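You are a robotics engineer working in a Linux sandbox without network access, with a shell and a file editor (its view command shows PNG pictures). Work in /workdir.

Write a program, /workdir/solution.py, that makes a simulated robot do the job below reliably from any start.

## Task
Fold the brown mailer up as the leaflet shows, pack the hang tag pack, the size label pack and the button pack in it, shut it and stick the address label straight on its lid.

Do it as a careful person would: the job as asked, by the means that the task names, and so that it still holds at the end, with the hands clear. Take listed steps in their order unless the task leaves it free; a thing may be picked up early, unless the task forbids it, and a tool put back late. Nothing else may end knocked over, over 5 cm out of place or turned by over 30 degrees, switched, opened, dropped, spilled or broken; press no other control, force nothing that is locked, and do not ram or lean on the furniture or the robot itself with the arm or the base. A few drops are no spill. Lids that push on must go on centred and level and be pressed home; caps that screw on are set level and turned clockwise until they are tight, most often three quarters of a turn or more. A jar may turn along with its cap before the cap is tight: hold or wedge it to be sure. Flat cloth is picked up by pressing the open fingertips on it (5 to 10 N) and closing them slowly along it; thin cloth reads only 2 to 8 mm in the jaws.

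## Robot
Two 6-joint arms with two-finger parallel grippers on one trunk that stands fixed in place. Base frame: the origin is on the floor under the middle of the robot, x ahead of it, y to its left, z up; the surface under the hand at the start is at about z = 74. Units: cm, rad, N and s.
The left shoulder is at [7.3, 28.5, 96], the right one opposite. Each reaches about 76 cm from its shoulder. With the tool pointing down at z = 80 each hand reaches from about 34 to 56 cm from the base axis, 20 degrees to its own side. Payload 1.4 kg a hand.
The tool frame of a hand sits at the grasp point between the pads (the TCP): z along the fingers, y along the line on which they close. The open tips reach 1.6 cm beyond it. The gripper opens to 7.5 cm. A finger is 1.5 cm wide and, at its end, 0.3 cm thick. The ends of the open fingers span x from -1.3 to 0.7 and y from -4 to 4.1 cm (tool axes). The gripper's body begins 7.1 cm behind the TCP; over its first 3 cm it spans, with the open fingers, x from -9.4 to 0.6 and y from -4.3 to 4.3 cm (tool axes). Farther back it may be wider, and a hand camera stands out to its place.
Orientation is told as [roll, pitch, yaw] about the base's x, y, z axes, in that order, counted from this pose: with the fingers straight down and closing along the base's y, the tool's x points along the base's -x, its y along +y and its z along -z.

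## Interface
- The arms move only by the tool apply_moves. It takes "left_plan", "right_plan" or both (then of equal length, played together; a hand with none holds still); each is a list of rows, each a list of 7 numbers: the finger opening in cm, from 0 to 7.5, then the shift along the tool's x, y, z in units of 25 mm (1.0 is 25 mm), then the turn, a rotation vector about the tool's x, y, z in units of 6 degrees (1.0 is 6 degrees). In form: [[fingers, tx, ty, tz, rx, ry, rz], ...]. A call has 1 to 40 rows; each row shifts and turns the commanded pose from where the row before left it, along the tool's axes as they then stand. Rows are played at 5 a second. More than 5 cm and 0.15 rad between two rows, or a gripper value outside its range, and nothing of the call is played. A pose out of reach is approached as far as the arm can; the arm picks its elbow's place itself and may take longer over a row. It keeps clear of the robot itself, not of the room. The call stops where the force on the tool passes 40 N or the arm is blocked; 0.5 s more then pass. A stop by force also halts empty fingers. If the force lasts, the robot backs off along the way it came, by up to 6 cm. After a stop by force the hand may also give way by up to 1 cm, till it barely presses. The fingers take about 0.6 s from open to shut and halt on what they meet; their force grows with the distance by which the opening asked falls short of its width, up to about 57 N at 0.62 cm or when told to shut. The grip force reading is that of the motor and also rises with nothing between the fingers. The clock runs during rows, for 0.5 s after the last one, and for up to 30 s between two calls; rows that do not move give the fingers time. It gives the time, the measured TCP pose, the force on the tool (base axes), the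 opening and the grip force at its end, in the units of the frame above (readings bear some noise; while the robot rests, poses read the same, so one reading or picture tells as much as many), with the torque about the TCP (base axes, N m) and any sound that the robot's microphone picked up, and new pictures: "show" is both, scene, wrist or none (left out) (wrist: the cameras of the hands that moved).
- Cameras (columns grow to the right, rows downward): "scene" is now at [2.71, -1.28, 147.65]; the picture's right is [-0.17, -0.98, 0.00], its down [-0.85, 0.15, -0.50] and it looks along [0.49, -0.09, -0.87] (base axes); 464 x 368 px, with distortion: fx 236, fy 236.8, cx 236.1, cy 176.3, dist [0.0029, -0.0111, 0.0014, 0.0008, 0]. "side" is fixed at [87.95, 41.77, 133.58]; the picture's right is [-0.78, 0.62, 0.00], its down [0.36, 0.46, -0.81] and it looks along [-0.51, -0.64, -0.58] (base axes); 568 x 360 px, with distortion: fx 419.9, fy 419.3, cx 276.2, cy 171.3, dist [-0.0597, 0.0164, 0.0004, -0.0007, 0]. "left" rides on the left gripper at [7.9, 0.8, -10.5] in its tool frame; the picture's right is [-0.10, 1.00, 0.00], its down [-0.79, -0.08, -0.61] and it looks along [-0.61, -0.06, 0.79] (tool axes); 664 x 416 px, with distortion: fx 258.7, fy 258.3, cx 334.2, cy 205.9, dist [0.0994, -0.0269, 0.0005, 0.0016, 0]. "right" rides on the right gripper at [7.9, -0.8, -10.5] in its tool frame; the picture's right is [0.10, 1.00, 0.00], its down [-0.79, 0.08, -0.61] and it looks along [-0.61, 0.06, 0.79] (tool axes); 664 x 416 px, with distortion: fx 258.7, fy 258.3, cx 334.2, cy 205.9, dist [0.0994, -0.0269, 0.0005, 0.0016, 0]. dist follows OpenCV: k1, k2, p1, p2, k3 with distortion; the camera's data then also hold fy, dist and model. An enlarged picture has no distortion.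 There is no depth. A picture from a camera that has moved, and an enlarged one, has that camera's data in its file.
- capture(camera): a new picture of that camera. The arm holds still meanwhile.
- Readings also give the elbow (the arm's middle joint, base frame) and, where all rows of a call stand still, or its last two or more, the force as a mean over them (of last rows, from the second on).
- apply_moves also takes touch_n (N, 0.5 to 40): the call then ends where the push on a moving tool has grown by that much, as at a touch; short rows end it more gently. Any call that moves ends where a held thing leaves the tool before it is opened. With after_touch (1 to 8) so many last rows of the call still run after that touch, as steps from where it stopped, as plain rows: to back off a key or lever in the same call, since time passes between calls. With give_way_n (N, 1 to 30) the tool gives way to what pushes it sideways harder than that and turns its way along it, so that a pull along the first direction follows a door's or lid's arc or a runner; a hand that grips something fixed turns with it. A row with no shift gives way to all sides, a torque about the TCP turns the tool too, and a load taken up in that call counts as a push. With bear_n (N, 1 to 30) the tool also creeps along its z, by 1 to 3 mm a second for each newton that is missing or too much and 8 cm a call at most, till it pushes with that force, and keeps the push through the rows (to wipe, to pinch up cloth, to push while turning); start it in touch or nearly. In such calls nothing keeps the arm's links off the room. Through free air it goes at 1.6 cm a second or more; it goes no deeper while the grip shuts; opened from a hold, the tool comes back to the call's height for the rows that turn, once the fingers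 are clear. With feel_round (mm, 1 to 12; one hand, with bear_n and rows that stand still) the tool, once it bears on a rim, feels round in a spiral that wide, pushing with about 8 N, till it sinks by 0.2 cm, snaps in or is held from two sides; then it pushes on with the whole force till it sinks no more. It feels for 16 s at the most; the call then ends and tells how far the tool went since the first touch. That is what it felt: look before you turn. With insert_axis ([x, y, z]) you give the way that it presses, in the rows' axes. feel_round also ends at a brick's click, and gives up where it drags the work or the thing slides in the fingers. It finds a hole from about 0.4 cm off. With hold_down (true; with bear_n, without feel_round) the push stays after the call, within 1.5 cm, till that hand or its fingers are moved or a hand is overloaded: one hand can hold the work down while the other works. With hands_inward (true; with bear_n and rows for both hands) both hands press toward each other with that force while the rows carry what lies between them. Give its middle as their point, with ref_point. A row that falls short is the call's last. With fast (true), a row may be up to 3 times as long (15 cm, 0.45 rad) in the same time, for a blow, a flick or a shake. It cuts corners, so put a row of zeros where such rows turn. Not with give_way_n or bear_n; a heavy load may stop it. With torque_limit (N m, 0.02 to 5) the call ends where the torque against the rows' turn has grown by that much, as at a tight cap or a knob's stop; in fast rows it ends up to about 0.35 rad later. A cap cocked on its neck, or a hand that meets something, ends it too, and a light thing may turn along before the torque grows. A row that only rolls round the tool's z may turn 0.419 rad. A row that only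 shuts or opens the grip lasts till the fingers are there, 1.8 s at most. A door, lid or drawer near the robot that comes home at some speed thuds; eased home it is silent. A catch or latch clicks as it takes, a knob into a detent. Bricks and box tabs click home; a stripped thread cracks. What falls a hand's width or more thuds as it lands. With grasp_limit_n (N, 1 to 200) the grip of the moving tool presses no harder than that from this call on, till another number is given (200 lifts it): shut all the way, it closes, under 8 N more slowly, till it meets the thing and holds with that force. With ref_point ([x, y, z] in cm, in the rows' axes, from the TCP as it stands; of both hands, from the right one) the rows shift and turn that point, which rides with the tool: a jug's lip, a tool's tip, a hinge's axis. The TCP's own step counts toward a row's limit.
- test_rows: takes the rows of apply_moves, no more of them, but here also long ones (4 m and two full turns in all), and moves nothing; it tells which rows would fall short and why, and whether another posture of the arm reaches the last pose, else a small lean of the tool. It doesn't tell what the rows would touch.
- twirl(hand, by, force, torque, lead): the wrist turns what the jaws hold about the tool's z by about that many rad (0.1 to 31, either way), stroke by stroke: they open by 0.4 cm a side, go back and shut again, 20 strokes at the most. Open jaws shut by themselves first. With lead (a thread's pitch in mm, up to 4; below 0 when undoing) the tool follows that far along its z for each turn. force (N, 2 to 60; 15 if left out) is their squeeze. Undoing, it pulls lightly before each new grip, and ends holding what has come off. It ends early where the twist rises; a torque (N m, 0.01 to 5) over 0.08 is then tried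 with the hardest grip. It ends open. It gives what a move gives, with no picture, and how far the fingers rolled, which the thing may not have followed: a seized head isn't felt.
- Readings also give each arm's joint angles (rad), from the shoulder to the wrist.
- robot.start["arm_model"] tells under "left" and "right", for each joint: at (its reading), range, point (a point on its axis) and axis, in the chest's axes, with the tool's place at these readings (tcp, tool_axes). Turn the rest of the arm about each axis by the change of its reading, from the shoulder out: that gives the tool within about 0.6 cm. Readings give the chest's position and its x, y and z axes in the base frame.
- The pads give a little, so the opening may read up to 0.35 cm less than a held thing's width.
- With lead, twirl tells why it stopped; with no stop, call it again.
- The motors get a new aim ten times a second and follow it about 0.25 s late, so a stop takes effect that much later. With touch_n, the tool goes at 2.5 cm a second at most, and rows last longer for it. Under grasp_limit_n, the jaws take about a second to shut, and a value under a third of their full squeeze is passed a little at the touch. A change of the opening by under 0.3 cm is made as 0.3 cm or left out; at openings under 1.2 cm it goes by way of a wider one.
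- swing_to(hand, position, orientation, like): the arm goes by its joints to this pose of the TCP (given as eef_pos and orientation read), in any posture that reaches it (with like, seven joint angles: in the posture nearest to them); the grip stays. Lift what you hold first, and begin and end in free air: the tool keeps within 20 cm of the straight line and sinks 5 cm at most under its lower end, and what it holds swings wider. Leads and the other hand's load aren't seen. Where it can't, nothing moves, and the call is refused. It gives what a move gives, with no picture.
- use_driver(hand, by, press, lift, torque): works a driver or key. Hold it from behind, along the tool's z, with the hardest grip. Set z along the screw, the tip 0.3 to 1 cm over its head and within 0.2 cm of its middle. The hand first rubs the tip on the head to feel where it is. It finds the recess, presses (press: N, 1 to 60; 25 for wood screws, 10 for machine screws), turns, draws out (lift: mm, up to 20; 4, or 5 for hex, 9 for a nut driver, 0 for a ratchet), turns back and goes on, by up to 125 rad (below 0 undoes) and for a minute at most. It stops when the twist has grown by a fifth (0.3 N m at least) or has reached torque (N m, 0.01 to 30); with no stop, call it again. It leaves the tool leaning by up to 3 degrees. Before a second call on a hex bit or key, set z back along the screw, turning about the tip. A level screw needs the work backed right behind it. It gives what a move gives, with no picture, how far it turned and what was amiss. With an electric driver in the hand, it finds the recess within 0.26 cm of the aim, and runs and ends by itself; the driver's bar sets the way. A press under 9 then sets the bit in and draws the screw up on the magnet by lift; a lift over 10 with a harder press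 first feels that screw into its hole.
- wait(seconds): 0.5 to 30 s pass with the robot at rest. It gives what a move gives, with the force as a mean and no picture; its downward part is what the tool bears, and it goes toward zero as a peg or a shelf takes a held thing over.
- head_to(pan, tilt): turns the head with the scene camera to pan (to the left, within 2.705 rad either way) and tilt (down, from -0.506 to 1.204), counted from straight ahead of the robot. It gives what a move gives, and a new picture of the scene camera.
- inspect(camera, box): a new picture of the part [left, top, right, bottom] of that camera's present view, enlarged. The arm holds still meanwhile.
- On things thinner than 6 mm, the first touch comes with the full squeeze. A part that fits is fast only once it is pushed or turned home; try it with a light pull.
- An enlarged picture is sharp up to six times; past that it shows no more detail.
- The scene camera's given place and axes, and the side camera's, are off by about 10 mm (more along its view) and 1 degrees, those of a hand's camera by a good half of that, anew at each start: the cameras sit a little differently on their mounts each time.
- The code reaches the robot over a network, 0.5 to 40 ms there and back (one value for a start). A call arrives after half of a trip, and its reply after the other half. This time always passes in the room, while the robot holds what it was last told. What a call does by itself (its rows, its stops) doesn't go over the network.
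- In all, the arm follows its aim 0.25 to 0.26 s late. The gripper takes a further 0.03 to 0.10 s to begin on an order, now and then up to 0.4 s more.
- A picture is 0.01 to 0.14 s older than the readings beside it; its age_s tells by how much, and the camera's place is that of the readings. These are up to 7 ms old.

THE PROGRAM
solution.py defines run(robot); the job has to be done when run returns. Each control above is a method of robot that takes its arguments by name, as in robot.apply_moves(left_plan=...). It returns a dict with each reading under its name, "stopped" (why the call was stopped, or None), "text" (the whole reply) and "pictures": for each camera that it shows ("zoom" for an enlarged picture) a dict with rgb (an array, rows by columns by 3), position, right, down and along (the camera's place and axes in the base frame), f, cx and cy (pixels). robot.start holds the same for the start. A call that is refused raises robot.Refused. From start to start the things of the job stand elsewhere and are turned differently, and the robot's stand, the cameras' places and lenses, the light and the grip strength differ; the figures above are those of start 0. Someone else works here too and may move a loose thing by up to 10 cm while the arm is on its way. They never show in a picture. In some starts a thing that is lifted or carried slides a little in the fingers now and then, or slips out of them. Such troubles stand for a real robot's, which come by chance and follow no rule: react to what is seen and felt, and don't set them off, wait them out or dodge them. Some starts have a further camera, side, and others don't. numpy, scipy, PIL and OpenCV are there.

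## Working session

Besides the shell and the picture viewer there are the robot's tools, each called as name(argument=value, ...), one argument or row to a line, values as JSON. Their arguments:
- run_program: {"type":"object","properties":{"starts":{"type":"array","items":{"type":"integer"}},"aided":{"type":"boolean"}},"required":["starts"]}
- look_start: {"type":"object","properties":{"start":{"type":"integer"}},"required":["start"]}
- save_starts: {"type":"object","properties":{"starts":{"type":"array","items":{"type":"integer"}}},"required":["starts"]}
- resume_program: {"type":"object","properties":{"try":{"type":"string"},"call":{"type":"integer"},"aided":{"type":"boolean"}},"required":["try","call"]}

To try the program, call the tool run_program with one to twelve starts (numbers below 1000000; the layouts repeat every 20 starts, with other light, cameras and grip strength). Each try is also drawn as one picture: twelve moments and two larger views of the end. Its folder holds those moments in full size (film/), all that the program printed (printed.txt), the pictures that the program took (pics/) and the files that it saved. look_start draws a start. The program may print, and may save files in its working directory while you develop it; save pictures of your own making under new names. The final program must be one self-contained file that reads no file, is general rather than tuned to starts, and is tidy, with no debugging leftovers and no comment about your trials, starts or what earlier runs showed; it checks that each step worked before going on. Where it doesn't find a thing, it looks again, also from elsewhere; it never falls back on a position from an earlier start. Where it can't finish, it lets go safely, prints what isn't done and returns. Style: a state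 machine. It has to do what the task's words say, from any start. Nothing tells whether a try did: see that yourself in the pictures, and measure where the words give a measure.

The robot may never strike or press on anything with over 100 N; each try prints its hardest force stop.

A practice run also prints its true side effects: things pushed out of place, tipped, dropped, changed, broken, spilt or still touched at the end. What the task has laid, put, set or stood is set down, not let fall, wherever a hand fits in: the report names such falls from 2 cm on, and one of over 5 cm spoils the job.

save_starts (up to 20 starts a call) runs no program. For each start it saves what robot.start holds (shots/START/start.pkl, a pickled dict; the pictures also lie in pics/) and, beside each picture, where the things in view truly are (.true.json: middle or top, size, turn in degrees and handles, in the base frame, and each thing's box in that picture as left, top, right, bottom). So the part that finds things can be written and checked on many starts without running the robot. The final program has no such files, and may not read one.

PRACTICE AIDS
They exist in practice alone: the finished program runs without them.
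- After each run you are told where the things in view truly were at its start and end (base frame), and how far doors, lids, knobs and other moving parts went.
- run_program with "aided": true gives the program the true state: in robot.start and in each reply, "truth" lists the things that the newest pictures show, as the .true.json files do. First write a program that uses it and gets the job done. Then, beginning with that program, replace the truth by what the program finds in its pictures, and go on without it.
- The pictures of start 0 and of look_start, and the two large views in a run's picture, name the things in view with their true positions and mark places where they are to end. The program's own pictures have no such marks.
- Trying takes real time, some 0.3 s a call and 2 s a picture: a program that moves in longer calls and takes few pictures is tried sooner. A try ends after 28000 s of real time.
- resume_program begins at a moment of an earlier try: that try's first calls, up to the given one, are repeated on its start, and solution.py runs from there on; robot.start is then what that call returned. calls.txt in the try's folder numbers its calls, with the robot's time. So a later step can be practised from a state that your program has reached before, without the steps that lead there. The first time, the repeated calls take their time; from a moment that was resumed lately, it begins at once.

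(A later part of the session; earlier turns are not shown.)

```bash
cd /workdir && cat p4_fold.py
```

```text
# ---------------------------------------------------------------- folding

def moment(stiffness, angle, rest=-np.inf):
    """What a crease holds against being bent to an angle (N cm): it is a spring until it yields."""
    return stiffness * np.clip(angle - rest, 0, 0.4 * angle + 9.6)


def sprung_back(angle):
    """Where a crease comes to rest after it was bent to an angle."""
    return 0.6 * (angle - 16)


def landing(stop):
    """The stops that bring a hand down slowly, since a bump counts as a high force."""
    hovering = [stop._replace(p=stop.p + up * UP, push=FREE) for up in (1.2, 0.8, 0.5, 0.25, 0)]
    return hovering + [stop._replace(push=share * stop.push) for share in (0.15, 0.35, 1)]


class Folder(Bench):
    """The hands' work on the mailer. Each step leaves in self.folds what it expects the creases to be."""

    # ---- holding and letting go

    def press_on(self, h, spot, R, force):
        self.travel(h, self.at((*spot, 5), R, 0, CORNER))
        self.move(h, landing(self.at((*spot, CARD), R, 0, CORNER, -force * UP)))

    def lift_off(self, h, up=8):
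        p, R = self.hands.goal(h)
        self.move(h, [Stop(p, R), Stop(p + up * UP, R)])

    def pinch_wall(self, h, force=10):
        """Takes a finished side wall between the fingers and presses it on the table."""
        def astride(z, g, n=0):
            return self.at((1 - 0.7 * (z - 3), 8.5 * SIDE[h], z), ahead(35) @ down(180), g, TIP, -n * UP)

        self.travel(h, astride(10, 3.5))
        self.move(h, astride(3, 3.5))
        self.hands.rest(h, 0)
        self.holding[h] = astride(3, 0, force)
        self.move(h, self.holding[h])

    def off_hold(self):
        """The shift (x, y) and the turn that take a held box to where both hands have room at it."""
        return self.work_place() - (1, 0, 3) - vec(*self.centre[:2], self.yaw)

    def shift_hold(self, h):
        """Slides the box that a hand holds back to its place."""
        stop, (*shift, turn) = self.holding[h], np.clip(self.off_hold(), (-3, -3, -12), (3, 3, 12))
        self.holding[h] = stop._replace(p=self.centre + (*shift, 0) + yawed(turn) @ (stop.p - self.centre), R=yawed(turn) @ stop.R)
        self.move(h, [stop._replace(push=-2 * UP)] + [self.holding[h]._replace(push=-2 * UP)] * 2 + [self.holding[h]], step=1, turn=3)
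        self.centre, self.yaw = self.centre + (*shift, 0), self.yaw + turn

    def let_go(self, h, back=9):
        hands = self.hands
        p, R = hands.pose(h)
        self.holding.pop(h, None)
        self.move(h, Stop(p, R))
        hands.rest(h, min(7.5, max(3.0, hands.width(h) + 1)), options=dict(grasp_limit_n=200))
        while back > 1 and not hands.reaches(h, Stop(p - back * R[:, 2], R)):
            back -= 1
        self.move(h, Stop(p - back * R[:, 2], R))

    def press_ridge(self, h):
        """Holds the box down with the fingertips astride the outer corner of a side wall."""
        s, R = SIDE[h], tool(h, 8, 55, 180)
        upper = vec(0, np.sign(R[2, 1]) * 0.65, 1.6)
        stops = [self.at((-1, s * (8.25 + out), WALL_TOP + up), R, 1.3, upper, n * vec(0, -0.12 * s, -1))
                 for up, out, n in ((4, 4, 0), (0.5, 2, 0), (0.4, -0.2, 0), (0, -0.2, 3), (0, 0, 16))]
        self.travel(h, stops[0])
        self.move(h, stops[1:])

    # ---- flaps that lie on the table

    def stroke(self, h, flap, choices, out, length, angle, most_lean):
        """One fingertip stands on the card behind a crease. The other closes on the flap's edge and takes it up as the hand leans back.

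        choices are pairs of a point on the crease and a tool attitude, the squarest first, which a flat flap needs.
        Gives the angle at which the flap is to come to rest.
        """
        hands, out, obstacles = self.hands, vec(*out, 0), self.obstacles(but=flap)
        axis, press = np.cross(out, UP), -13 * UP
        reach, height = length * vec(*cos_sin(angle))

        def heel(g):
            return vec(0.6, -np.sign(R[:, 1] @ out) * g / 2, 1.6)

        def stand(lean, g, push=FREE, up=0.0, asked=None):
            return self.at(foot + up * UP, rot(axis * np.radians(lean)) @ R, asked or g, heel(g), push)

        def footing():
            return vec(*self.where(h, heel(hands.width(h)))[:2], CARD)

        def by_leaning(base, asked):
            stops = []
            for lean in np.r_[1, np.linspace(0, most_lean, most_lean // 8 + 2)[1:]]:
                c, s = cos_sin(lean)
                stops.append(stand(lean, base * c + np.sqrt(max(1, length ** 2 - (base * s + height) ** 2)), press - 2 * out, asked=asked))
            return stops, lean, angle + lean

        def by_closing(base):
            top = min(most_lean, 45, np.degrees(np.arcsin(min(1, (length - 1.5) / max(base, 0.1)))))
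            peak, stops = min(168, 90 + top + np.degrees(np.arcsin(min(1, base * cos_sin(top)[0] / length)))), []
            for a in np.linspace(angle, peak, int(abs(peak - angle) / 8) + 2):
                lean = np.interp(a, [angle, 130, 150, 170], [0, top, top, top - 15 * (base > length - 0.3)])
                c, s = cos_sin(a - lean)
                span = base * cos_sin(lean)[0] + length * c if c > 0 else base * cos_sin(a)[1] / s
                stops.append(stand(lean, np.clip(span + 0.25, 1.25, 7.5), press - 3 * out * (a > 90)))
            return stops, lean, peak

        leans, behind = range(most_lean, 24, -5), min(7.1 - reach, length + 0.3)
        plans = list(product(choices, leans[:-1])) if angle < 5 else [(choice, lean) for lean in leans for choice in choices]
        for needed, (choice, most_lean) in product((0.2, -1), plans):
            crease, R = vec(*choice[0], CARD), choice[1]
            foot = crease - behind * out
            stops, lean, _ = by_leaning(behind, 7.5) if angle < 31 else by_closing(behind)
            if self.room_at(h, [stand(lean, 7.5, press), stand(-4, 7.5, press - 3 * out)] + stops[::-2], obstacles) > needed:
                break
        else:
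            raise Trouble(f"there is no room to raise the {flap} flap")
        tilt, footed, squeeze = (-4.5, -18 * UP - 4 * out, 9) if angle < 5 else (-3, press - 3 * out, 7)
        self.travel(h, self.eased(h, stand(-4, 7.5, up=height + 3)))
        self.move(h, landing(stand(tilt - 1, 7.5, footed)) + [stand(tilt, 7.5, footed)] * 2)
        foot = footing()
        behind = (crease - foot) @ out
        asked = behind + reach - 1.8
        if angle < 31:
            self.move(h, [stand(tilt + a, 7.1, footed, asked=asked) for a in np.linspace(0, 1.5, 6)], options=dict(grasp_limit_n=squeeze))
            foot = footing()
            if angle > 12 and hands.width(h) < asked + 0.6:
                angle = max(31, np.degrees(np.arccos(np.clip((hands.width(h) - behind) / length, 0, 1))))
        stops, lean, peak = by_leaning(hands.width(h) - reach, asked) if angle < 31 else by_closing(behind)
        self.move(h, stops + stops[-1:] * 2, turn=8.2, options=dict(grasp_limit_n=7 if angle < 31 else 16))
        foot = footing()
        self.move(h, [stand(lean, g, press) for g in np.linspace(hands.width(h), 7.5, 4)[[1, 2, 3, 3]]], options=dict(grasp_limit_n=200))
        foot = footing()
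        self.move(h, [stand(lean, 7.5), stand(lean, 7.5, up=1.5), self.eased(h, stand(lean / 2, 7.5, up=length + 2.5))], turn=8.2)
        return max(angle, sprung_back(peak))

    def crease_inner_wall(self, h):
        s, top = SIDE[h], self.folds[h + " top"]
        choices = [((-1, 15.45 * s), ahead(forward) @ down(180)) for forward in (8, 2, 15)]
        self.folds[h + " inner"] = self.stroke(h, h + " inner", choices, (0, s), 6.3, top + self.folds[h + " inner"], 55) - top

    def fold_back_ear(self, side):
        name, s = side + " back ear", SIDE[side]
        choices = [((8.3, 8.5 * s), ahead(forward) @ down(180)) for forward in (5, 8, 11, 15, 22)]
        self.folds[name] = self.stroke("right", name, choices, (0, s), 5.15, self.folds[name], 50 if self.folds[name] < 31 else 40)

    def raise_front(self):
        choices = [((-5.67, v), leftward(skew) @ down(270)) for skew in (4, 12, 25) for v in (-3.5, 3.5)]
        self.folds["front"] = self.stroke("right", "front", choices, (-1, 0), 6.18, self.folds["front"], 50)

    # ---- flaps that stand

    def set_front(self):
        """Pushes the front wall over with the back of a shut finger until its ears give, so that it stays upright."""
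        def pushing(angle, load, off=(0, 0, 0)):
            Q, t = self.frame("front", {"front": angle})
            outward, normal = -Q[:, 0], Q[:, 2]
            R = ahead(np.interp(angle, [75, 115], [20, 38])) @ leftward(10) @ down(270)
            s = np.sign(R[:, 1] @ (normal - outward))
            flank = R @ vec(0, -s * 0.19, 0.98)
            flank = unit(flank * (1, 0, 1))
            tip = Q @ vec(-11.85, -4, 0) + t + 1.2 * (flank if flank @ normal < 0 else -outward)
            return self.at(tip + off, R, 0, vec(0, s * 0.22, 1.6), load * moment(0.374, angle) / (5 if angle > 70 else 6.18) * normal)

        start = self.folds["front"]
        self.press_on("left", (3, 6), tool("left", 20, 30, 130), 15)
        self.travel("right", pushing(start, 0, (-2, 0, 4)))
        self.move("right", [pushing(start, 0, (back, 0, 0)) for back in (-1.5, -0.7, 0)]
                  + [pushing(a, 1) for a in (72, 80, 90, 100, 110, 118, 124, 128, 131, 133) if a > start])
        for loads in ((1.2, 1.4, 1.7, 2), (2.3, 2.6, 2.9, 3.2, 3.2, 3.2)):
            self.move("right", [pushing(133 + 3.5 * load, load) for load in loads])
        self.move("right", [pushing(*x) for x in ((138, 2), (133, 1), (120, 0.7), (100, 0.4), (80, 0), (70, 0), (70, 0, (0, 0, 5)))])
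        self.folds.update({"front": 84, "left front ear": -8, "right front ear": -8})
        self.lift_off("left")

    def fold_front_ear(self, h):
        """Pinches the ear from above and turns it right round."""
        hands, s, name = self.hands, SIDE[h], h + " front ear"

        def pinching(angle, g=None, up=0.0):
            Q, t = self.frame(name, {name: angle})
            z, x = Q[:, 0], -s * Q[:, 1]
            return self.at(Q @ vec(-9.07 - up, 12.2 * s, CARD / 2) + t, np.c_[x, np.cross(z, x), z], g, CORNER)

        self.press_on(OTHER[h], (1, -13 * s), tool(OTHER[h], 10, 25, 180), 15)
        start = first = self.folds[name]
        while first < start + 45 and not hands.reaches(h, pinching(first), 0.04):
            first += 2
        R = pinching(first).R
        above, astride = (Stop(stop.p + (stop.R - R) @ CORNER, R, 4) for stop in (pinching(start, up=6), pinching(start)))
        self.travel(h, above)
        self.move(h, [astride, pinching(first, 3), pinching(first + 3, 0)])
        hands.rest(h, 0)
        self.move(h, [pinching(a) for a in [*np.arange(first + 10, 166, 12), 166, 166, *np.linspace(166, 88, 7)]])
        hands.rest(h, 2.5, rows=1)
        self.move(h, pinching(88, 2.5, 7))
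        self.folds[name] = 86
        self.lift_off(OTHER[h])

    def crease_outer_wall(self, h):
        """Pinches the raised inner wall and takes the outer wall up by it."""
        hands, s = self.hands, SIDE[h]
        start, top, rest = self.folds[h + " outer"], self.folds[h + " top"], self.folds[h + " inner"]
        steep = max(top + rest, 55 - start)

        def pinching(outer, inner, g=None, up=0.0, load=0):
            folds = {h + " outer": outer, h + " inner": inner - top}
            (Q, t), R = self.frame(h + " inner", folds), leftward(-s * (90 - outer - inner)) @ ahead(15) @ down(180)
            push = load * moment(0.255, outer, start) / 6.5 * self.frame(h + " outer", folds)[0][:, 2]
            return self.at(Q @ vec(0, 19.4 * s, CARD / 2) + t - up * R[:, 2], R, g, CORNER, push)

        self.press_on(OTHER[h], (0, -3 * s), tool(OTHER[h], 10, 32, 180), 15)
        stop, R = pinching(start, top + rest), pinching(start, steep).R
        astride = Stop(stop.p + (stop.R - R) @ CORNER, R, 4)
        self.travel(h, Stop(astride.p - 5 * R[:, 2], R, 4))
        self.move(h, [astride, pinching(start, steep, 3), pinching(start, steep, 0)])
        hands.rest(h, 0)
        self.move(h, [pinching(a, np.interp(a, [40, 90], [steep, 25]), load=1) for a in [*np.arange(start + 10, 90, 10), 90, 90]])
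        self.move(h, [pinching(*x) for x in ((75, 28), (60, 32), (46, 36))])
        hands.rest(h, 3, rows=1)
        self.move(h, pinching(46, 36, 3, 7))
        self.folds[h + " outer"] = 42
        self.lift_off(OTHER[h])

    def hold_back_up(self):
        """Cranks the back wall up by its ears, hand over hand; the left hand then keeps it up and the box down.

        While both hands have an ear they take the mailer farther out, where the side walls can be pressed.
        The ear is held a little open, which keeps the left wrist out of the right one's way.
        """
        hands = self.hands

        def take_ear(h):
            name = h + " back ear"
            riding = self.frame(name, {name: 90})[0].T @ ahead(3) @ down(180)

            def pinching(angle, g=None, back=0.0, press=0.0, ear=self.folds[name]):
                Q, t = self.frame(name, {"back": angle, name: ear})
                return self.at(Q @ (vec(9.3, 10.3 * SIDE[h], CARD / 2) - back * riding[:, 2]) + t, Q @ riding, g, TIP, -press * UP)

            self.travel(h, pinching(self.folds["back"], 4, 7))
            self.move(h, pinching(self.folds["back"], 4))
            hands.rest(h, 0, rows=1)
            return pinching

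        right = None
        if self.folds["back"] < 36:
            right = take_ear("right")
            self.move("right", [right(a, press=1.5) for a in np.linspace(self.folds["back"], 46, 7)])
            self.folds["back"] = 46
        left = take_ear("left")
        if right:
            self.centre, self.yaw = vec(*self.work_place()[:2] - (1, 0), TABLE), 0.0
            hands.move(step=1, turn=3, left=[left(46, press=1)] * 2, right=[right(46, press=1)] * 2)
            self.move("right", right(46, 0))
            hands.rest("right", 3, rows=1)
            self.move("right", right(46, 3, 8))
            self.travel("right", PARKED["right"])
        held = left(86, press=8, ear=78)
        tip, edge = yawed(self.yaw) @ leftward(2.5) @ yawed(-self.yaw), self.world((0, 8.83, 0.1))
        self.holding["left"] = held._replace(p=edge + tip @ (held.p - edge), R=tip @ held.R)
        self.move("left", [left(a, press=2) for a in np.linspace(self.folds["back"], 86, 7)] + [held, self.holding["left"]])
        self.folds["back"] = 86

    def roll_wall(self, h):
        """One fingertip rolls the inner wall over the ears while the other backs the outer wall; then the palm presses the tabs home."""
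        hands, s, forward, radius = self.hands, SIDE[h], ahead(46) @ down(180), 4.3
        outer0, top0, inner0 = (self.folds[f"{h} {name}"] for name in ("outer", "top", "inner"))

        def rolling(outer, top, inner, off=0.0, load=1):
            outer, top, inner = max(outer, outer0), max(top, top0), max(top + inner, top0 + inner0) - max(top, top0)
            folds = {h + " outer": outer, h + " top": top, h + " inner": inner}
            (Q, t), (P, c) = self.frame(h + " inner", folds), self.frame(h + " outer", folds)
            lead = Q @ vec(2.7, s * (15.81 + radius), 0) + t
            across = lead - (P @ vec(2.7, s * 11.4, -0.1) + c)
            lean = np.clip(np.degrees(np.arctan2(across[2], -s * across[1])), 2, np.interp(outer, [45, 85], [38, 54]))
            g = np.clip(across @ P[:, 2] / cos_sin(lean + outer - 90)[0], np.clip(np.linalg.norm(across), 1.3, 5), 7.5)
            closing = np.clip((top + inner - 125) / 30, 0, 1)
            push = (1 - closing) * moment(0.24, inner, inner0 - 3) / radius * Q[:, 2] + (outer > 85) * vec(0.3, -1.5 * s, -2 * closing)
            return self.at(lead - off * Q[:, 2], leftward(-s * lean) @ forward, g, vec(0.3, -s * g / 2, 1.6), load * push)

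        def astride(z, g, force=0, u=2.7):
            return self.at((u, s * 8.45, z), forward, g, TIP, -force * UP)._replace(part=PALM)

        clear = rolling(0, 0, 0, off=2, load=0)
        self.travel(h, clear._replace(p=clear.p + yawed(self.yaw) @ vec(-3, 2 * s, 6)))
        self.move(h, [clear._replace(p=clear.p + yawed(self.yaw) @ vec(-2, 1.5 * s, 1)), clear, rolling(0, 0, 0, load=0)])
        self.move(h, [rolling(*x) for x in ((55, 3, 36), (70, 6, 44), (85, 8, 60), (88, 10, 74), (89, 12, 88))])
        self.move(h, [rolling(*x) for x in ((89, 12, 104), (89, 12, 118), (89, 18, 126), (90, 32, 125), (90, 48, 124))])
        self.move(h, [astride(2.2, 1.3, 6), astride(1.9, 1.3, 12), astride(1.9, 1.3, 12)])
        home = self.seat_tabs(h)
        self.folds.update(zip((h + " outer", h + " top", h + " inner"), (90, 85, 95) if home else (52, 36, 75)))
        self.move(h, [Stop(*hands.pose(h), 1.3, -3 * UP, PALM), astride(2.7, 1.3)], options=dict(grasp_limit_n=200))
        self.move(h, [astride(2.7, 3 if home else 7)] * 3 + [astride(11, None, u=-4.3)])

    def seat_tabs(self, h):
        """With the palm on the wall's top, the hand rolls until its inner fingertip holds the tabs over their slots.

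        It then presses and rolls back little by little, which takes the friction off until they click in.
        """
        hands = self.hands

        def press(force, roll):
            p, R = hands.pose(h)
            rolled = yawed(self.yaw) @ leftward(SIDE[h] * roll) @ ahead(46) @ down(180)
            self.move(h, [Stop(p + (R - rolled) @ PALM, rolled, 1.3, -force * UP, PALM)] * 3)
            return np.linalg.norm(hands.last[h + "_contact_force"])

        hands.clicks = 0
        for light, most, firm in ((8, 7.5, 30), (4, 7.5, 28), (3, 10.5, 33)):
            for roll in (0, most / 2, most):
                press(light, roll)
            force, felt = 20, press(20, most)
            for roll in [most, *np.arange(most, -1, -1.5), 0, 3, 0]:
                if hands.clicks >= 2:
                    return True
                force += min(0.7 * (firm - felt), 6, 45 - force)
                felt = press(force, roll)
        return hands.clicks >= 2

    # ---- the lid

    def crease_wings(self):
        """Both hands pinch the lid's wings and turn them in, one after the other."""
        c, s = cos_sin(48)

        def pinching(h, angle, g=None, back=0.0, turn=0.0):
            z, x = vec(-c, -SIDE[h] * s, 0), vec(-s, SIDE[h] * c, 0)
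            Q, t = self.frame(h + " wing", {h + " wing": angle})
            R = Q @ leftward(SIDE[h] * turn) @ np.c_[x, np.cross(z, x), z]
            return self.at(Q @ (vec(19.37, SIDE[h] * 11.56, CARD / 2) - back * z) + t, R, g)

        def both(angles, *how):
            self.hands.move(**{h: [pinching(h, a, *how) for a in angles[h]] for h in SIDE})

        start, rest = {h: self.folds[h + " wing"] for h in SIDE}, sprung_back(120)
        for h in SIDE:
            self.travel(h, pinching(h, start[h], 4, 5, 12))
        both({h: [start[h]] for h in SIDE}, 4)
        both({h: [start[h]] * 4 for h in SIDE}, 0)
        both({"left": np.linspace(start["left"], 90, 11).clip(None, 30), "right": np.linspace(start["right"], 132, 11).clip(None, 120)})
        both({"left": [30] * 6, "right": np.linspace(120, 50, 6)})
        both({"left": np.linspace(36, 132, 9).clip(None, 120), "right": [50] * 9})
        both({"left": np.linspace(120, rest, 5), "right": np.linspace(50, rest, 5)})
        both({h: [rest] * 2 for h in SIDE}, 2.5)
        both({h: [rest] for h in SIDE}, 2.5, 6)
        self.folds.update({h + " wing": rest for h in SIDE})

    def flatten_wings(self):
        """With one finger behind the lid, each hand wipes its wing round and pinches it flat, so that it stays square."""
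        Q, t = self.frame("lid", {"back": 88})

        def wiping(h, angle, slack, load=1.0, out=0.0, up=0.0, radius=4.2):
            rest = self.folds[h + " wing"]
            c, s = cos_sin(rest if angle is None else angle)
            depth = radius * s - CARD / 2 * c + CARD / 2
            g = np.clip(depth + slack, 0, 7.5)
            point = Q @ vec(18.97 + up, SIDE[h] * (7.66 + radius * c + CARD / 2 * s + out), depth - max(g, 0.6) / 2) + t
            push = load * moment(0.22, angle or 0, rest) / radius * s
            return self.at(point, tool(h, 5 + 2 * up, 55, 90), g, vec(-0.55, 0, 1.6), vec(0, -SIDE[h] * push, 0))

        def both(steps, **how):
            self.hands.move(**{h: [wiping(h, *step) for step in steps] for h in SIDE}, **how)

        for h in SIDE:
            self.travel(h, wiping(h, None, 2.5, 0, 5, 4))
        both([(None, 2.5, 0, 2.5), (None, 2.5, 0)])
        both([step for step in ((75, 2.3), (90, 2), (105, 1.8), (118, 1.5), (130, 1.1), (140, 0.7)) if step[0] > self.folds["left wing"]])
        both([(150, 0.3, 0.7), (160, 0, 0.3), (170, -2, 0)], options=dict(grasp_limit_n=15))
        both([(172, -2, 0)] * 6)
        both([(164, 0.3, 0), (152, 0.6, 0.3), (138, 0.9, 0.3), (125, 1.2, 0, 0, 0, 5), (115, 1.2, 0, 1, 0, 6.6)], options=dict(grasp_limit_n=200))
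        both([(90, 1.2, 0, 3, 0, 6.2), (90, 1.2, 0, 6, 3, 6.2)])
        self.folds.update({h + " wing": 90 for h in SIDE})

    def crease_tuck(self):
        """Pinches the tuck flap from above and bends it forward."""
        hands, lid0, tuck0 = self.hands, self.folds["lid"], self.folds["tuck"]

        def pinching(lid, tuck, lean, g=0.0, off=-CARD / 2, up=0.0):
            Q, t = self.frame("tuck", {"lid": lid, "tuck": max(tuck, tuck0)})
            R = ahead(lean) @ down(270)
            return self.at(Q @ vec(26.85 + up, 0, -off) + t, R, g, vec(0, np.sign(R[0, 1]) * g / 2, 1.6))

        top = 85
        while top > 60 and not hands.reaches("right", pinching(-15, top, top - 15), 0.06):
            top -= 3
        self.press_ridge("left")
        self.travel("right", pinching(lid0, 0, 35, 4, 2, 4))
        self.move("right", [pinching(lid0, *x) for x in ((0, 30, 4, 1.8), (8, 28, 2.5, 0.6), (16, 26, 1.2, 0.2), (25, 25))])
        hands.rest("right", 0)
        bends = (-5, 36), (-9, 47), (-13, 58), (-15, top), (-15, top), (-9, 55), (-3, 45), (0, 36)
        self.move("right", [pinching(lid, tuck, lid + tuck) for lid, tuck in bends])
        self.move("right", [pinching(0, 36, 36, 4, 1.85, up) for up in (0, 0, 3)])
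        self.folds["tuck"] = 33
        self.lift_off("left")

    def shut_lid(self):
        """The front fingertip curls the tuck flap in and draws the lid down; the rear one lands on the lid and presses it home."""
        span, v, rear = 5.4, 1.5, np.sign(down(270)[0, 1])
        lid0, tuck0 = self.folds["lid"], self.folds["tuck"]

        def curling(lid, tuck, clear=0.0, lean=None, load=1, off=0.0, radius=3.7):
            folds = {"back": 90, "lid": lid, "tuck": tuck}
            (Q, t), (L, e) = self.frame("tuck", folds), self.frame("lid", folds)
            front = Q @ vec(22.95 + radius, v, -off) + t
            along, _, depth = L.T @ (front - e)
            along -= np.sqrt(max(0, span ** 2 - (depth + clear) ** 2))
            (c, s), on_tuck = cos_sin(tuck), moment(0.33, tuck, tuck0) / radius
            lacking = moment(0.65, lid, lid0) - on_tuck * (radius + 11 * c)
            push = on_tuck * Q[:, 2] + (lacking / max(11 * s, 5) * Q[:, 0] if clear else lacking / (along - 11.97) * L[:, 2])
            if lean is None:
                lean = np.degrees(np.arctan2(*(L @ vec(along, v, -clear) + e - front)[[2, 0]]))
            return self.at(front, ahead(lean) @ down(270), span, vec(0, -rear * span / 2, 1.6), load * push)

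        def pressing(lid, force, lean=-2, g=7.5, off=0.0):
            L, e = self.frame("lid", {"back": 90, "lid": lid})
            return self.at(L @ vec(17.4, v, -off) + e, ahead(lean) @ down(270), g, vec(0, rear * g / 2, 1.6), force * L[:, 2])

        self.press_ridge("left")
        if self.tucked():
            self.travel("right", pressing(lid0, 0, off=4))
        else:
            self.travel("right", curling(lid0, tuck0, 1, 30, 0, 2, 6.2))
            self.move("right", [curling(lid0, tuck0, 1, 28, 0, 1.5), curling(lid0, tuck0, 1, 24, 0, 0.2)]
                      + [curling(max(lid, lid0), max(tuck, tuck0 + more), 1, lean) for lid, tuck, more, lean in ((14, 45, 8, 20), (28, 55, 14, 16))])
            curl = [(36, 65, 1, 14), (39, 78, 1.2), (41, 90, 1), (42, 100, 0.7), (43, 108, 0.3), (45, 113), (49, 114), (53, 114), (58, 114), (63, 113), (68, 111)]
            self.steer("right", [curling(*x) for x in curl] + [curling(71, 109, radius=3.2)] + [curling(73, 107, radius=2.9)] * 3)
            self.move("right", [pressing(*x) for x in ((74, 8, 12, 6.1), (75, 8, 10, 6.5), (76, 8, 7, 7), (77, 8, 3), (77, 8, 3))])
        self.move("right", [pressing(*x) for x in ((79, 8), (83, 9), (83, 9), (89, 11), (89, 11), (92, 16), (92, 16), (92, 16)) if x[0] > min(lid0, 88)])
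        self.move("right", [pressing(90, 0), pressing(88, 0, off=3), pressing(88, 0, off=8)])
        self.folds.update({"lid": 91, "tuck": 88})
        self.lift_off("left")

    def tucked(self):
        """Whether the end of the tuck flap is behind the front wall."""
        Q, t = self.frame("tuck", {})
        u, _, z = Q @ vec(28.45, 0, 0) + t
        return u > -6.5 and z < 5.5

    def raise_lid(self):
        """Bends a lid that has sprung half open back up, with the back of a shut finger against its flap's edge."""
        def lifting(lid, load=1.0, off=(0, 0, 0)):
            (Q, t), R = self.frame("tuck", {"back": 90, "lid": lid}), ahead(np.interp(lid, [-20, 40], [25, 42])) @ down(270)
            return self.at(Q @ vec(28.45, 0, CARD) + t + off, R, 0, vec(0, np.sign(R[0, 1]) * 0.65, -0.6), vec(1.5 * load, 0, 0))

        start = self.folds["lid"]
        self.press_ridge("left")
        self.travel("right", lifting(start, 0, (-4, 0, 3)))
        self.move("right", [lifting(start, 0, (-1.5, 0, -0.5))] + [lifting(lid) for lid in [*np.arange(start, -24, -9), -24, -24]])
        self.move("right", [lifting(lid, 0) for lid in (-12, 0, 12, 20)] + [lifting(20, 0, (-3, 0, 4))])
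        self.folds["lid"] = 2
        self.lift_off("left")
```

```bash
cd /workdir && sed -n 1,300p p5_job.py
```

```text
# ---------------------------------------------------------------- moving things

# Places on the blank for the left and the right fingertip to slide it by.
DRAG_SPOTS = [((0, 13), (0, -13)), ((16, 0), (-9, 0)), ((-9, 0), (16, 0)), ((0, -13), (0, 13))]
LABEL_PLACE = vec(0, -2.1, LID_TOP)      # as the leaflet shows it from above
LABEL_DROOP = 5                          # by how much the label hangs more steeply than the fingers that hold it


def pack_stop(centre, camera, lean, g, up=0.0):
    """The right hand across a pack, leaning about the line on which its fingers close."""
    c, s = cos_sin(lean)
    R = yawed(camera - 180) @ ahead(lean) @ down(180)
    return Stop(centre + yawed(camera) @ vec(lean / 25, 0, 0.7 * c + 0.65 * abs(s) - 0.5 + up) - 0.9 * R[:, 2], R, g)


def stack_place(level):
    """The middle of a pack in the box, with so many under it."""
    return vec(0.6, 0, CARD + (level + 0.5) * 1.7)


class Packer(Folder):
    """Slides the mailer about, and handles the packs and the label."""

    # ---- the mailer

    def way_to_place(self):
        """The blank's poses on its way to the work place, clear of what stays where it is."""
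        start, goal = vec(*self.centre[:2], wrap(self.yaw)), self.work_place()
        fixed = np.vstack([self.feeder_points(), self.leaflet, np.linspace((10, self.wall, 0), (80, self.wall, 0), 70)])

        def through(*poses):
            return np.vstack([start] + [np.linspace(a, b, int(np.abs((b - a) / (1.5, 1.5, 4)).max()) + 2)[1:] for a, b in zip((start,) + poses, poses)])

        turning_places = [goal[:2] + (dx, dy) for dx in (0, 3, 6) for dy in (-4, 0, 4)]
        ways = [through(goal)] + [through(vec(*p, start[2]), vec(*p, 0), goal) for p in turning_places]
        return min(ways, key=lambda way: sum(0.1 + max(0, 1.4 - blank_gap(pose, fixed)) ** 2 for pose in way))

    def slide_blank(self, way):
        """Slides the blank along the first part of its way under two pressed fingertips."""
        hands, obstacles = self.hands, self.obstacles()
        way = way[np.abs(way[:, 2] - way[0, 2]) < 36]
        spots = max(DRAG_SPOTS, key=lambda pair: (yawed(way[[0, -1], 2].mean())[:2, :2] @ np.subtract(*pair))[1])
        plans = {}
        for h, spot in zip(SIDE, spots):
            options = []
            for lean in (0, 15, -12, 30):
                for shift in (0, 3.5, -3.5):
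                    point = vec(*spot, CARD) + shift * (vec(1, 0, 0) if spot[0] == 0 else vec(0, 1, 0))
                    R = ahead(lean) @ down(180)
                    stops = [Stop(vec(x, y, TABLE) + yawed(yaw) @ point - R @ CORNER, R, 0, FREE, CORNER) for x, y, yaw in way]
                    options.append((min(1.5, self.room_at(h, stops[::3] + stops[-1:], obstacles)), stops))
            plans[h] = max(options, key=lambda option: option[0])[1]
        for h, (first, *_) in plans.items():
            self.travel(h, first._replace(p=first.p + 4 * UP))
        hands.move(**{h: landing(stops[0]._replace(push=-9 * UP)) for h, stops in plans.items()})
        offsets = {h: hands.pose(h)[0] - stops[0].p for h, stops in plans.items()}

        def sliding(h):
            stops = plans[h]
            headings = [unit(b.p - a.p + 1e-9) for a, b in zip(stops, stops[1:])]
            return [stop._replace(p=stop.p + offsets[h], push=6 * (0.8 * heading - UP)) for stop, heading in zip(stops, headings[:1] + headings)]

        hands.move(step=1, **{h: sliding(h) for h in SIDE})
        ends = {h: sliding(h)[-1] for h in SIDE}
        hands.move(**{h: [end._replace(p=end.p + (end.p - hands.pose(h)[0]) * (1, 1, 0))] * 2 for h, end in ends.items()})
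        hands.move(**{h: [Stop(hands.pose(h)[0] + up * UP, ends[h].R) for up in (0, 5)] for h in SIDE})
        self.centre, self.yaw = vec(*way[-1, :2], TABLE), way[-1, 2]

    def carry_box(self):
        """Takes the box by its finished side walls and slides it to the work place."""
        hands = self.hands
        for h in SIDE:
            self.pinch_wall(h, 0)
        holds = {h: (self.local(hands.goal(h)[0]), yawed(-self.yaw) @ hands.goal(h)[1]) for h in SIDE}
        *place, self.yaw = self.work_place()
        self.centre = vec(*place, TABLE)
        hands.move(step=1, turn=3, **{h: [self.at(p, R, 0, FREE)] * 2 for h, (p, R) in holds.items()})
        for h in SIDE:
            self.let_go(h)

    # ---- the packs

    def grasp(self, name, centre, yaw, leans=(0, 10, -12, 20, 30, -25, 40, 50), skews=(0, 18, -18)):
        """The camera side and the least lean with which the right hand can take a pack there."""
        obstacles = self.obstacles(but=name)
        for lean, skew, camera in product(leans, skews, (yaw, yaw + 180)):
            g = PACKS[name].size[1] + (3 if skew else 2)
            if self.room_at("right", [pack_stop(centre, camera + skew, lean, g, up) for up in (0, 6)], obstacles, True) > 0.3:
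                return camera + skew, lean

    @staticmethod
    def in_way(name, place, way, spare=0.0):
        """Whether a pack would be touched by the sliding blank, or be too near it at the end for the fingers."""
        points = block(*place, PACKS[name].size, 1.5)
        return blank_gap(way[-1], points) < 2.4 + spare or any(blank_gap(pose, points) < 1 + spare for pose in way)

    def free_spot(self, name, lean, way):
        """A place beside the blank's way where a pack can be put down with this lean and taken again upright."""
        size, others, (_, _, z) = PACKS[name].size, cKDTree(self.pack_points(but=name)), self.packs[name][0]
        spots = [(vec(x, y, z), yaw) for x in np.arange(max(25, self.table_front + 5.5), 57, 1.0)
                 for y in np.arange(max(-40, self.wall + 6), -18, 1.0) for yaw in (180, 225, 135, 270)]
        corners = vec((28, -34), (54, -34), (54, -22))
        for place in sorted(spots, key=lambda spot: np.linalg.norm(spot[0][:2] - corners, axis=1).min() + 3 * (spot[1] != 180)):
            room = block(*place, size + (0, 3, 0), 1.5)
            if room[:, 1].min() < self.wall + 1 or others.query(room)[0].min() < 1 or self.in_way(name, place, way, 0.8):
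                continue
            if (put := self.grasp(name, *place, [lean], [0])) and self.grasp(name, *place, (0, 10)):
                return place[0], put[0]

    def take_pack(self, name, camera, lean):
        """Looks again from above the pack, and lifts it if it is still there."""
        hands, (centre, yaw) = self.hands, self.packs[name]
        g = PACKS[name].size[1] + (3 if abs(wrap(camera - yaw, 180)) > 5 else 2)
        self.travel("right", pack_stop(centre, camera, lean, g, 6))
        seen = fit_pack(self.hand_view("right"), name, centre, yaw)
        if seen is None or np.linalg.norm(seen[0] - centre) > 2:
            raise Trouble(f"the {name} is not where it was")
        centre, camera = seen[0], camera + wrap(seen[1] - yaw, 180)
        self.move("right", [pack_stop(centre, camera, lean, g, up) for up in (2.5, 0)])
        hands.rest("right", 0, rows=3, options=dict(grasp_limit_n=15))
        self.held["right"] = name, pack_stop(centre, camera, lean, 0)
        del self.packs[name]
        self.check_held(name)
        self.move("right", pack_stop(centre, camera, lean, 0, 4))
        self.check_held(name)

    def check_held(self, name):
        if abs(self.hands.width("right") - PACKS[name].size[1]) > 0.7:
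            del self.held["right"]
            raise Trouble(f"the {name} is not in the fingers")

    def put_pack(self, name, stop_at):
        """Sets the held pack down; stop_at gives the hand's stop at a height over its place."""
        hands = self.hands
        self.move("right", [stop_at(1.5), stop_at(0.5), stop_at(0), stop_at(0)._replace(push=-3 * UP)])
        self.check_held(name)
        del self.held["right"]
        hands.rest("right", PACKS[name].size[1] + 0.8, options=dict(grasp_limit_n=200))
        self.move("right", [stop_at(0.3)._replace(g=None), stop_at(3)._replace(g=None)])

    def put_pack_back(self):
        """Sets the held pack down where it was taken."""
        name, stop = self.held["right"]
        self.check_held(name)
        self.travel("right", stop._replace(p=stop.p + 4 * UP), load=3.5)
        self.put_pack(name, lambda up: stop._replace(p=stop.p + up * UP))

    def shift_pack(self, name, way):
        """Brings a pack towards where it is out of the way and easy to reach; false if there is no such place."""
        found = self.grasp(name, *self.packs[name])
        spot = found and self.free_spot(name, found[1], way)
        if not spot:
            return not self.grasp(name, *self.packs[name], (0, 10, -12, 20)) and self.draw_pack_in(name)
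        if np.linalg.norm(spot[0] - self.packs[name][0]) < 1.2 and abs(wrap(spot[1] - found[0], 180)) < 10:
            return False
        self.take_pack(name, *found)
        self.travel("right", pack_stop(*spot, found[1], 0, 4), load=3.5)
        self.put_pack(name, lambda up: pack_stop(*spot, found[1], 0, up))
        self.packs[name] = spot
        return True

    def draw_pack_in(self, name):
        """Hooks the fingertips behind a pack that cannot be grasped and draws it into the open; false if there is no room."""
        (centre, yaw), obstacles, options = self.packs[name], self.obstacles(but=name), []
        off = centre - vec(42, -26, 0)
        for turn, lean, camera in product((0, 30, -30, 70, -70), (45, 25, 60, 0), (180, 270, 90, 0)):
            axes = yawed(np.degrees(np.arctan2(off[1], off[0])) + turn)
            behind = ((block(centre, yaw, PACKS[name].size) - centre) @ axes[:, 0]).max() + 1.5 + lean / 50
            R, g = axes @ ahead(lean) @ down(camera), 0 if camera % 180 else 3
            stops = [Stop(vec(*centre[:2], TABLE + up) + (behind - back) * axes[:, 0] - R @ TIP, R, g)
                     for back, up in ((1, 6), (0, 2.5), (0, 1), (5, 1), (9.5, 1), (8.5, 1.3), (9.5, 6))]
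            swept = np.vstack([block(centre - back * axes[:, 0], yaw, PACKS[name].size, 1.5) for back in (3, 7)])
            room = min(self.room_at("right", stops[::2], obstacles), obstacles.query(swept)[0].min(), swept[:, 1].min() - self.wall)
            options.append((min(room, 1) - abs(turn) / 100 - 0.2 * (g == 0), stops))
        room, stops = max(options, key=lambda option: option[0])
        if room > -1:
            self.travel("right", stops[0])
            self.move("right", stops[1:], step=1.2)
        return room > -1

    def pack(self, name, camera, lean, level):
        """Lays a pack in the middle of the box, on top of those that are there."""
        def over(up, u=0.0, v=0.0, forward=9):
            stop = pack_stop(stack_place(level) + (u, v, 0.2 + up), 270, lean, 0)
            return self.at(stop.p + 0.9 * stop.R[:, 2], ahead(forward) @ stop.R, 0, vec(0, 0, 0.9))

        high = 8.5 - 1.7 * level
        self.take_pack(name, camera, lean)
        self.travel("right", over(high, -1.6, -19, 15), load=3.5)
        self.check_held(name)
        self.move("right", over(high, -0.9, 0, 15))
        self.put_pack(name, over)
        self.move("right", [over(*x)._replace(g=None) for x in ((high, -1.1, 0, 15), (high + 1, -3.6, -6, 15))])

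    def in_box(self, view, name, level):
        """Whether a pack is seen lying on top of the others, clear of where the lid's flaps go."""
        place = self.world(stack_place(level))
        for shift, turn in product(((0, 0, 0), (0, 2.5, 0), (0, -2.5, 0), (2, 0, 0), (-2, 0, 0)), (90, 60, 120)):
            if found := fit_pack(view, name, place + shift, self.yaw + turn):
                return (abs(self.local(block(*found, PACKS[name].size))) < (5.9, 8.2, LID_TOP)).all()
        return False

    # ---- the label

    def take_label(self):
        """Pinches the label's free end and peels it off the feeder."""
        def pinching(along, up, g, lean):
            centre, heading = self.label
            R = yawed(heading) @ ahead(lean) @ down(90)
            return Stop(centre + yawed(heading) @ vec(along - LABEL_GRIP, 0, up) - R @ TIP, R, g)

        lean = next((a for a in (60, 55, 50) if all(self.hands.reaches("left", pinching(-4, up, 0, a)) for up in (0, 6))), 45)
        self.travel("left", pinching(-3, 7, 2.6, lean - 15))
        seen = fit_label(self.hand_view("left"), *self.label)
        if seen is None or np.linalg.norm(seen[0] - self.label[0]) > 2:
            raise Trouble("the label is not where it was")
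        self.label = seen
        self.move("left", [pinching(*x, 2.6, lean) for x in ((-4, 3), (-4, 0.6), (-2.5, 0.2), (0, 0.2), (0, 0.2))])
        self.move("left", [pinching(0, 0.4, 1.3, lean)] + [pinching(0, 0.7, 0, lean)] * 3)
        self.held["left"] = "label", pinching(0, 0.7, 0, lean)
        self.move("left", [pinching(*x, 0, lean) for x in ((0, 1.5), (0.3, 3), (0.3, 4.5), (-1, 7))], step=1)

    def label_in_fingers(self, axes):
        """Looks with the right hand's camera at the label that hangs over the lid; gives its shift and turn if it is seen."""
        for point, inward in (((6, -4, 16), 3), ((6, -8, 15), 12)):
            self.travel("right", self.at(LABEL_PLACE + point, tool("right", 8, inward, 80), 7.5))
            if (seen := fit_hanging_label(self.hand_view("right"), self.world(self.where("left")), axes)) is not None:
                return seen

    def stick_label(self):
        """Lays the held label on the lid, far end first; the right hand holds it down while the left one lets go."""
        def laying(u, up, g=0.0):
            return self.at(LABEL_PLACE + (u, 0, up) + shift, turn @ ahead(lean) @ down(90), g)

        def sloping(angle, up=0.0):
            c, s = cos_sin(angle)
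            return laying(4.05 - 6.8 * c, 6.8 * s + up)

        shift, turn = np.zeros(3), np.eye(3)
        for lean in (60, 57, 54, 51, 48):
            if self.hands.leeway("left", laying(-5.8, 2)) > 0.5:
                break
        slope = 90 - lean + LABEL_DROOP
        hanging = ahead(-slope)
        self.travel("left", sloping(slope, 2.6), load=6)
        seen = self.label_in_fingers(yawed(self.yaw) @ hanging)
        if seen is None:
            self.travel("right", PARKED["right"])
            self.travel("left", LOOKOUT["left"]._replace(g=0), load=6)
            if self.spot(search_label, fit_label):
                del self.held["left"]
                raise Trouble("the label is still on the feeder")
            self.travel("left", sloping(slope, 2.6), load=6)
        else:
            across, twist = seen
            turn = hanging @ yawed(-twist) @ hanging.T
            shift = LABEL_GRIP * hanging[:, 0] - turn @ hanging @ vec(LABEL_GRIP, across, 0)
        self.move("left", [sloping(slope, 0.5)] * 2 + [sloping(angle) for angle in np.linspace(slope - 3, 7, 4)], step=1)
        holding = [self.at(LABEL_PLACE + (1.5, v, up), tool("right", 5, 35, 90), 0, CORNER, -n * UP) for v, up, n in ((-3, 5, 0), (0, 1, 0), (0, 0, 0), (0, 0, 6))]
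        self.travel("right", holding[0])
        self.move("right", holding[1:])
        del self.held["left"]
        self.move("left", [laying(-2.5, 1.1, 1.3)] * 3)
        self.move("left", [laying(*x, 1.3) for x in ((-3.5, 1.2), (-5, 1.4), (-5.8, 2), (-5.8, 6))], step=1)
        self.lift_off("right", 4)
        self.travel("left", LOOKOUT["left"])

    def rub_label(self):
        """Presses the label down all along its length."""
        def touching(u, up, n=0):
            return self.at(LABEL_PLACE + (u, 0, up), ahead(10) @ down(180), 3.6, CORNER, -n * UP)

        self.travel("right", touching(3, 4))
        self.move("right", [touching(u, *x) for u in (3.2, 1.6, 0, -1.6, -3.2) for x in ((1,), (0,), (0, 8), (0, 8), (0,), (1,))])
        self.lift_off("right", 5)

    def label_on_lid(self, view):
        """The label's distance from its place on the lid and its turn, if it is seen there."""
        place = self.world(LABEL_PLACE)
        for shift in ((0, 0, 0), (0, 2, 0), (0, -2, 0), (2, 0, 0), (-2, 0, 0)):
            if found := fit_label(view, place + shift, self.yaw):
                return np.linalg.norm((found[0] - place)[:2]), wrap(found[1] - self.yaw)


# ---------------------------------------------------------------- the job

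class State(Enum):
    SURVEY = "finding the things"
    CALIBRATE = "calibrating the hands"
    PLACE = "putting the blank in its place"
    INNER_WALLS = "creasing the inner walls"
    BACK_EARS = "folding the back ears"
    FRONT_WALL = "raising the front wall"
    FRONT_EARS = "folding the front ears"
    OUTER_WALLS = "creasing the outer walls"
    SIDE_WALLS = "locking the side walls"
    PACKS = "packing the packs"
    WINGS = "folding the lid's wings"
```

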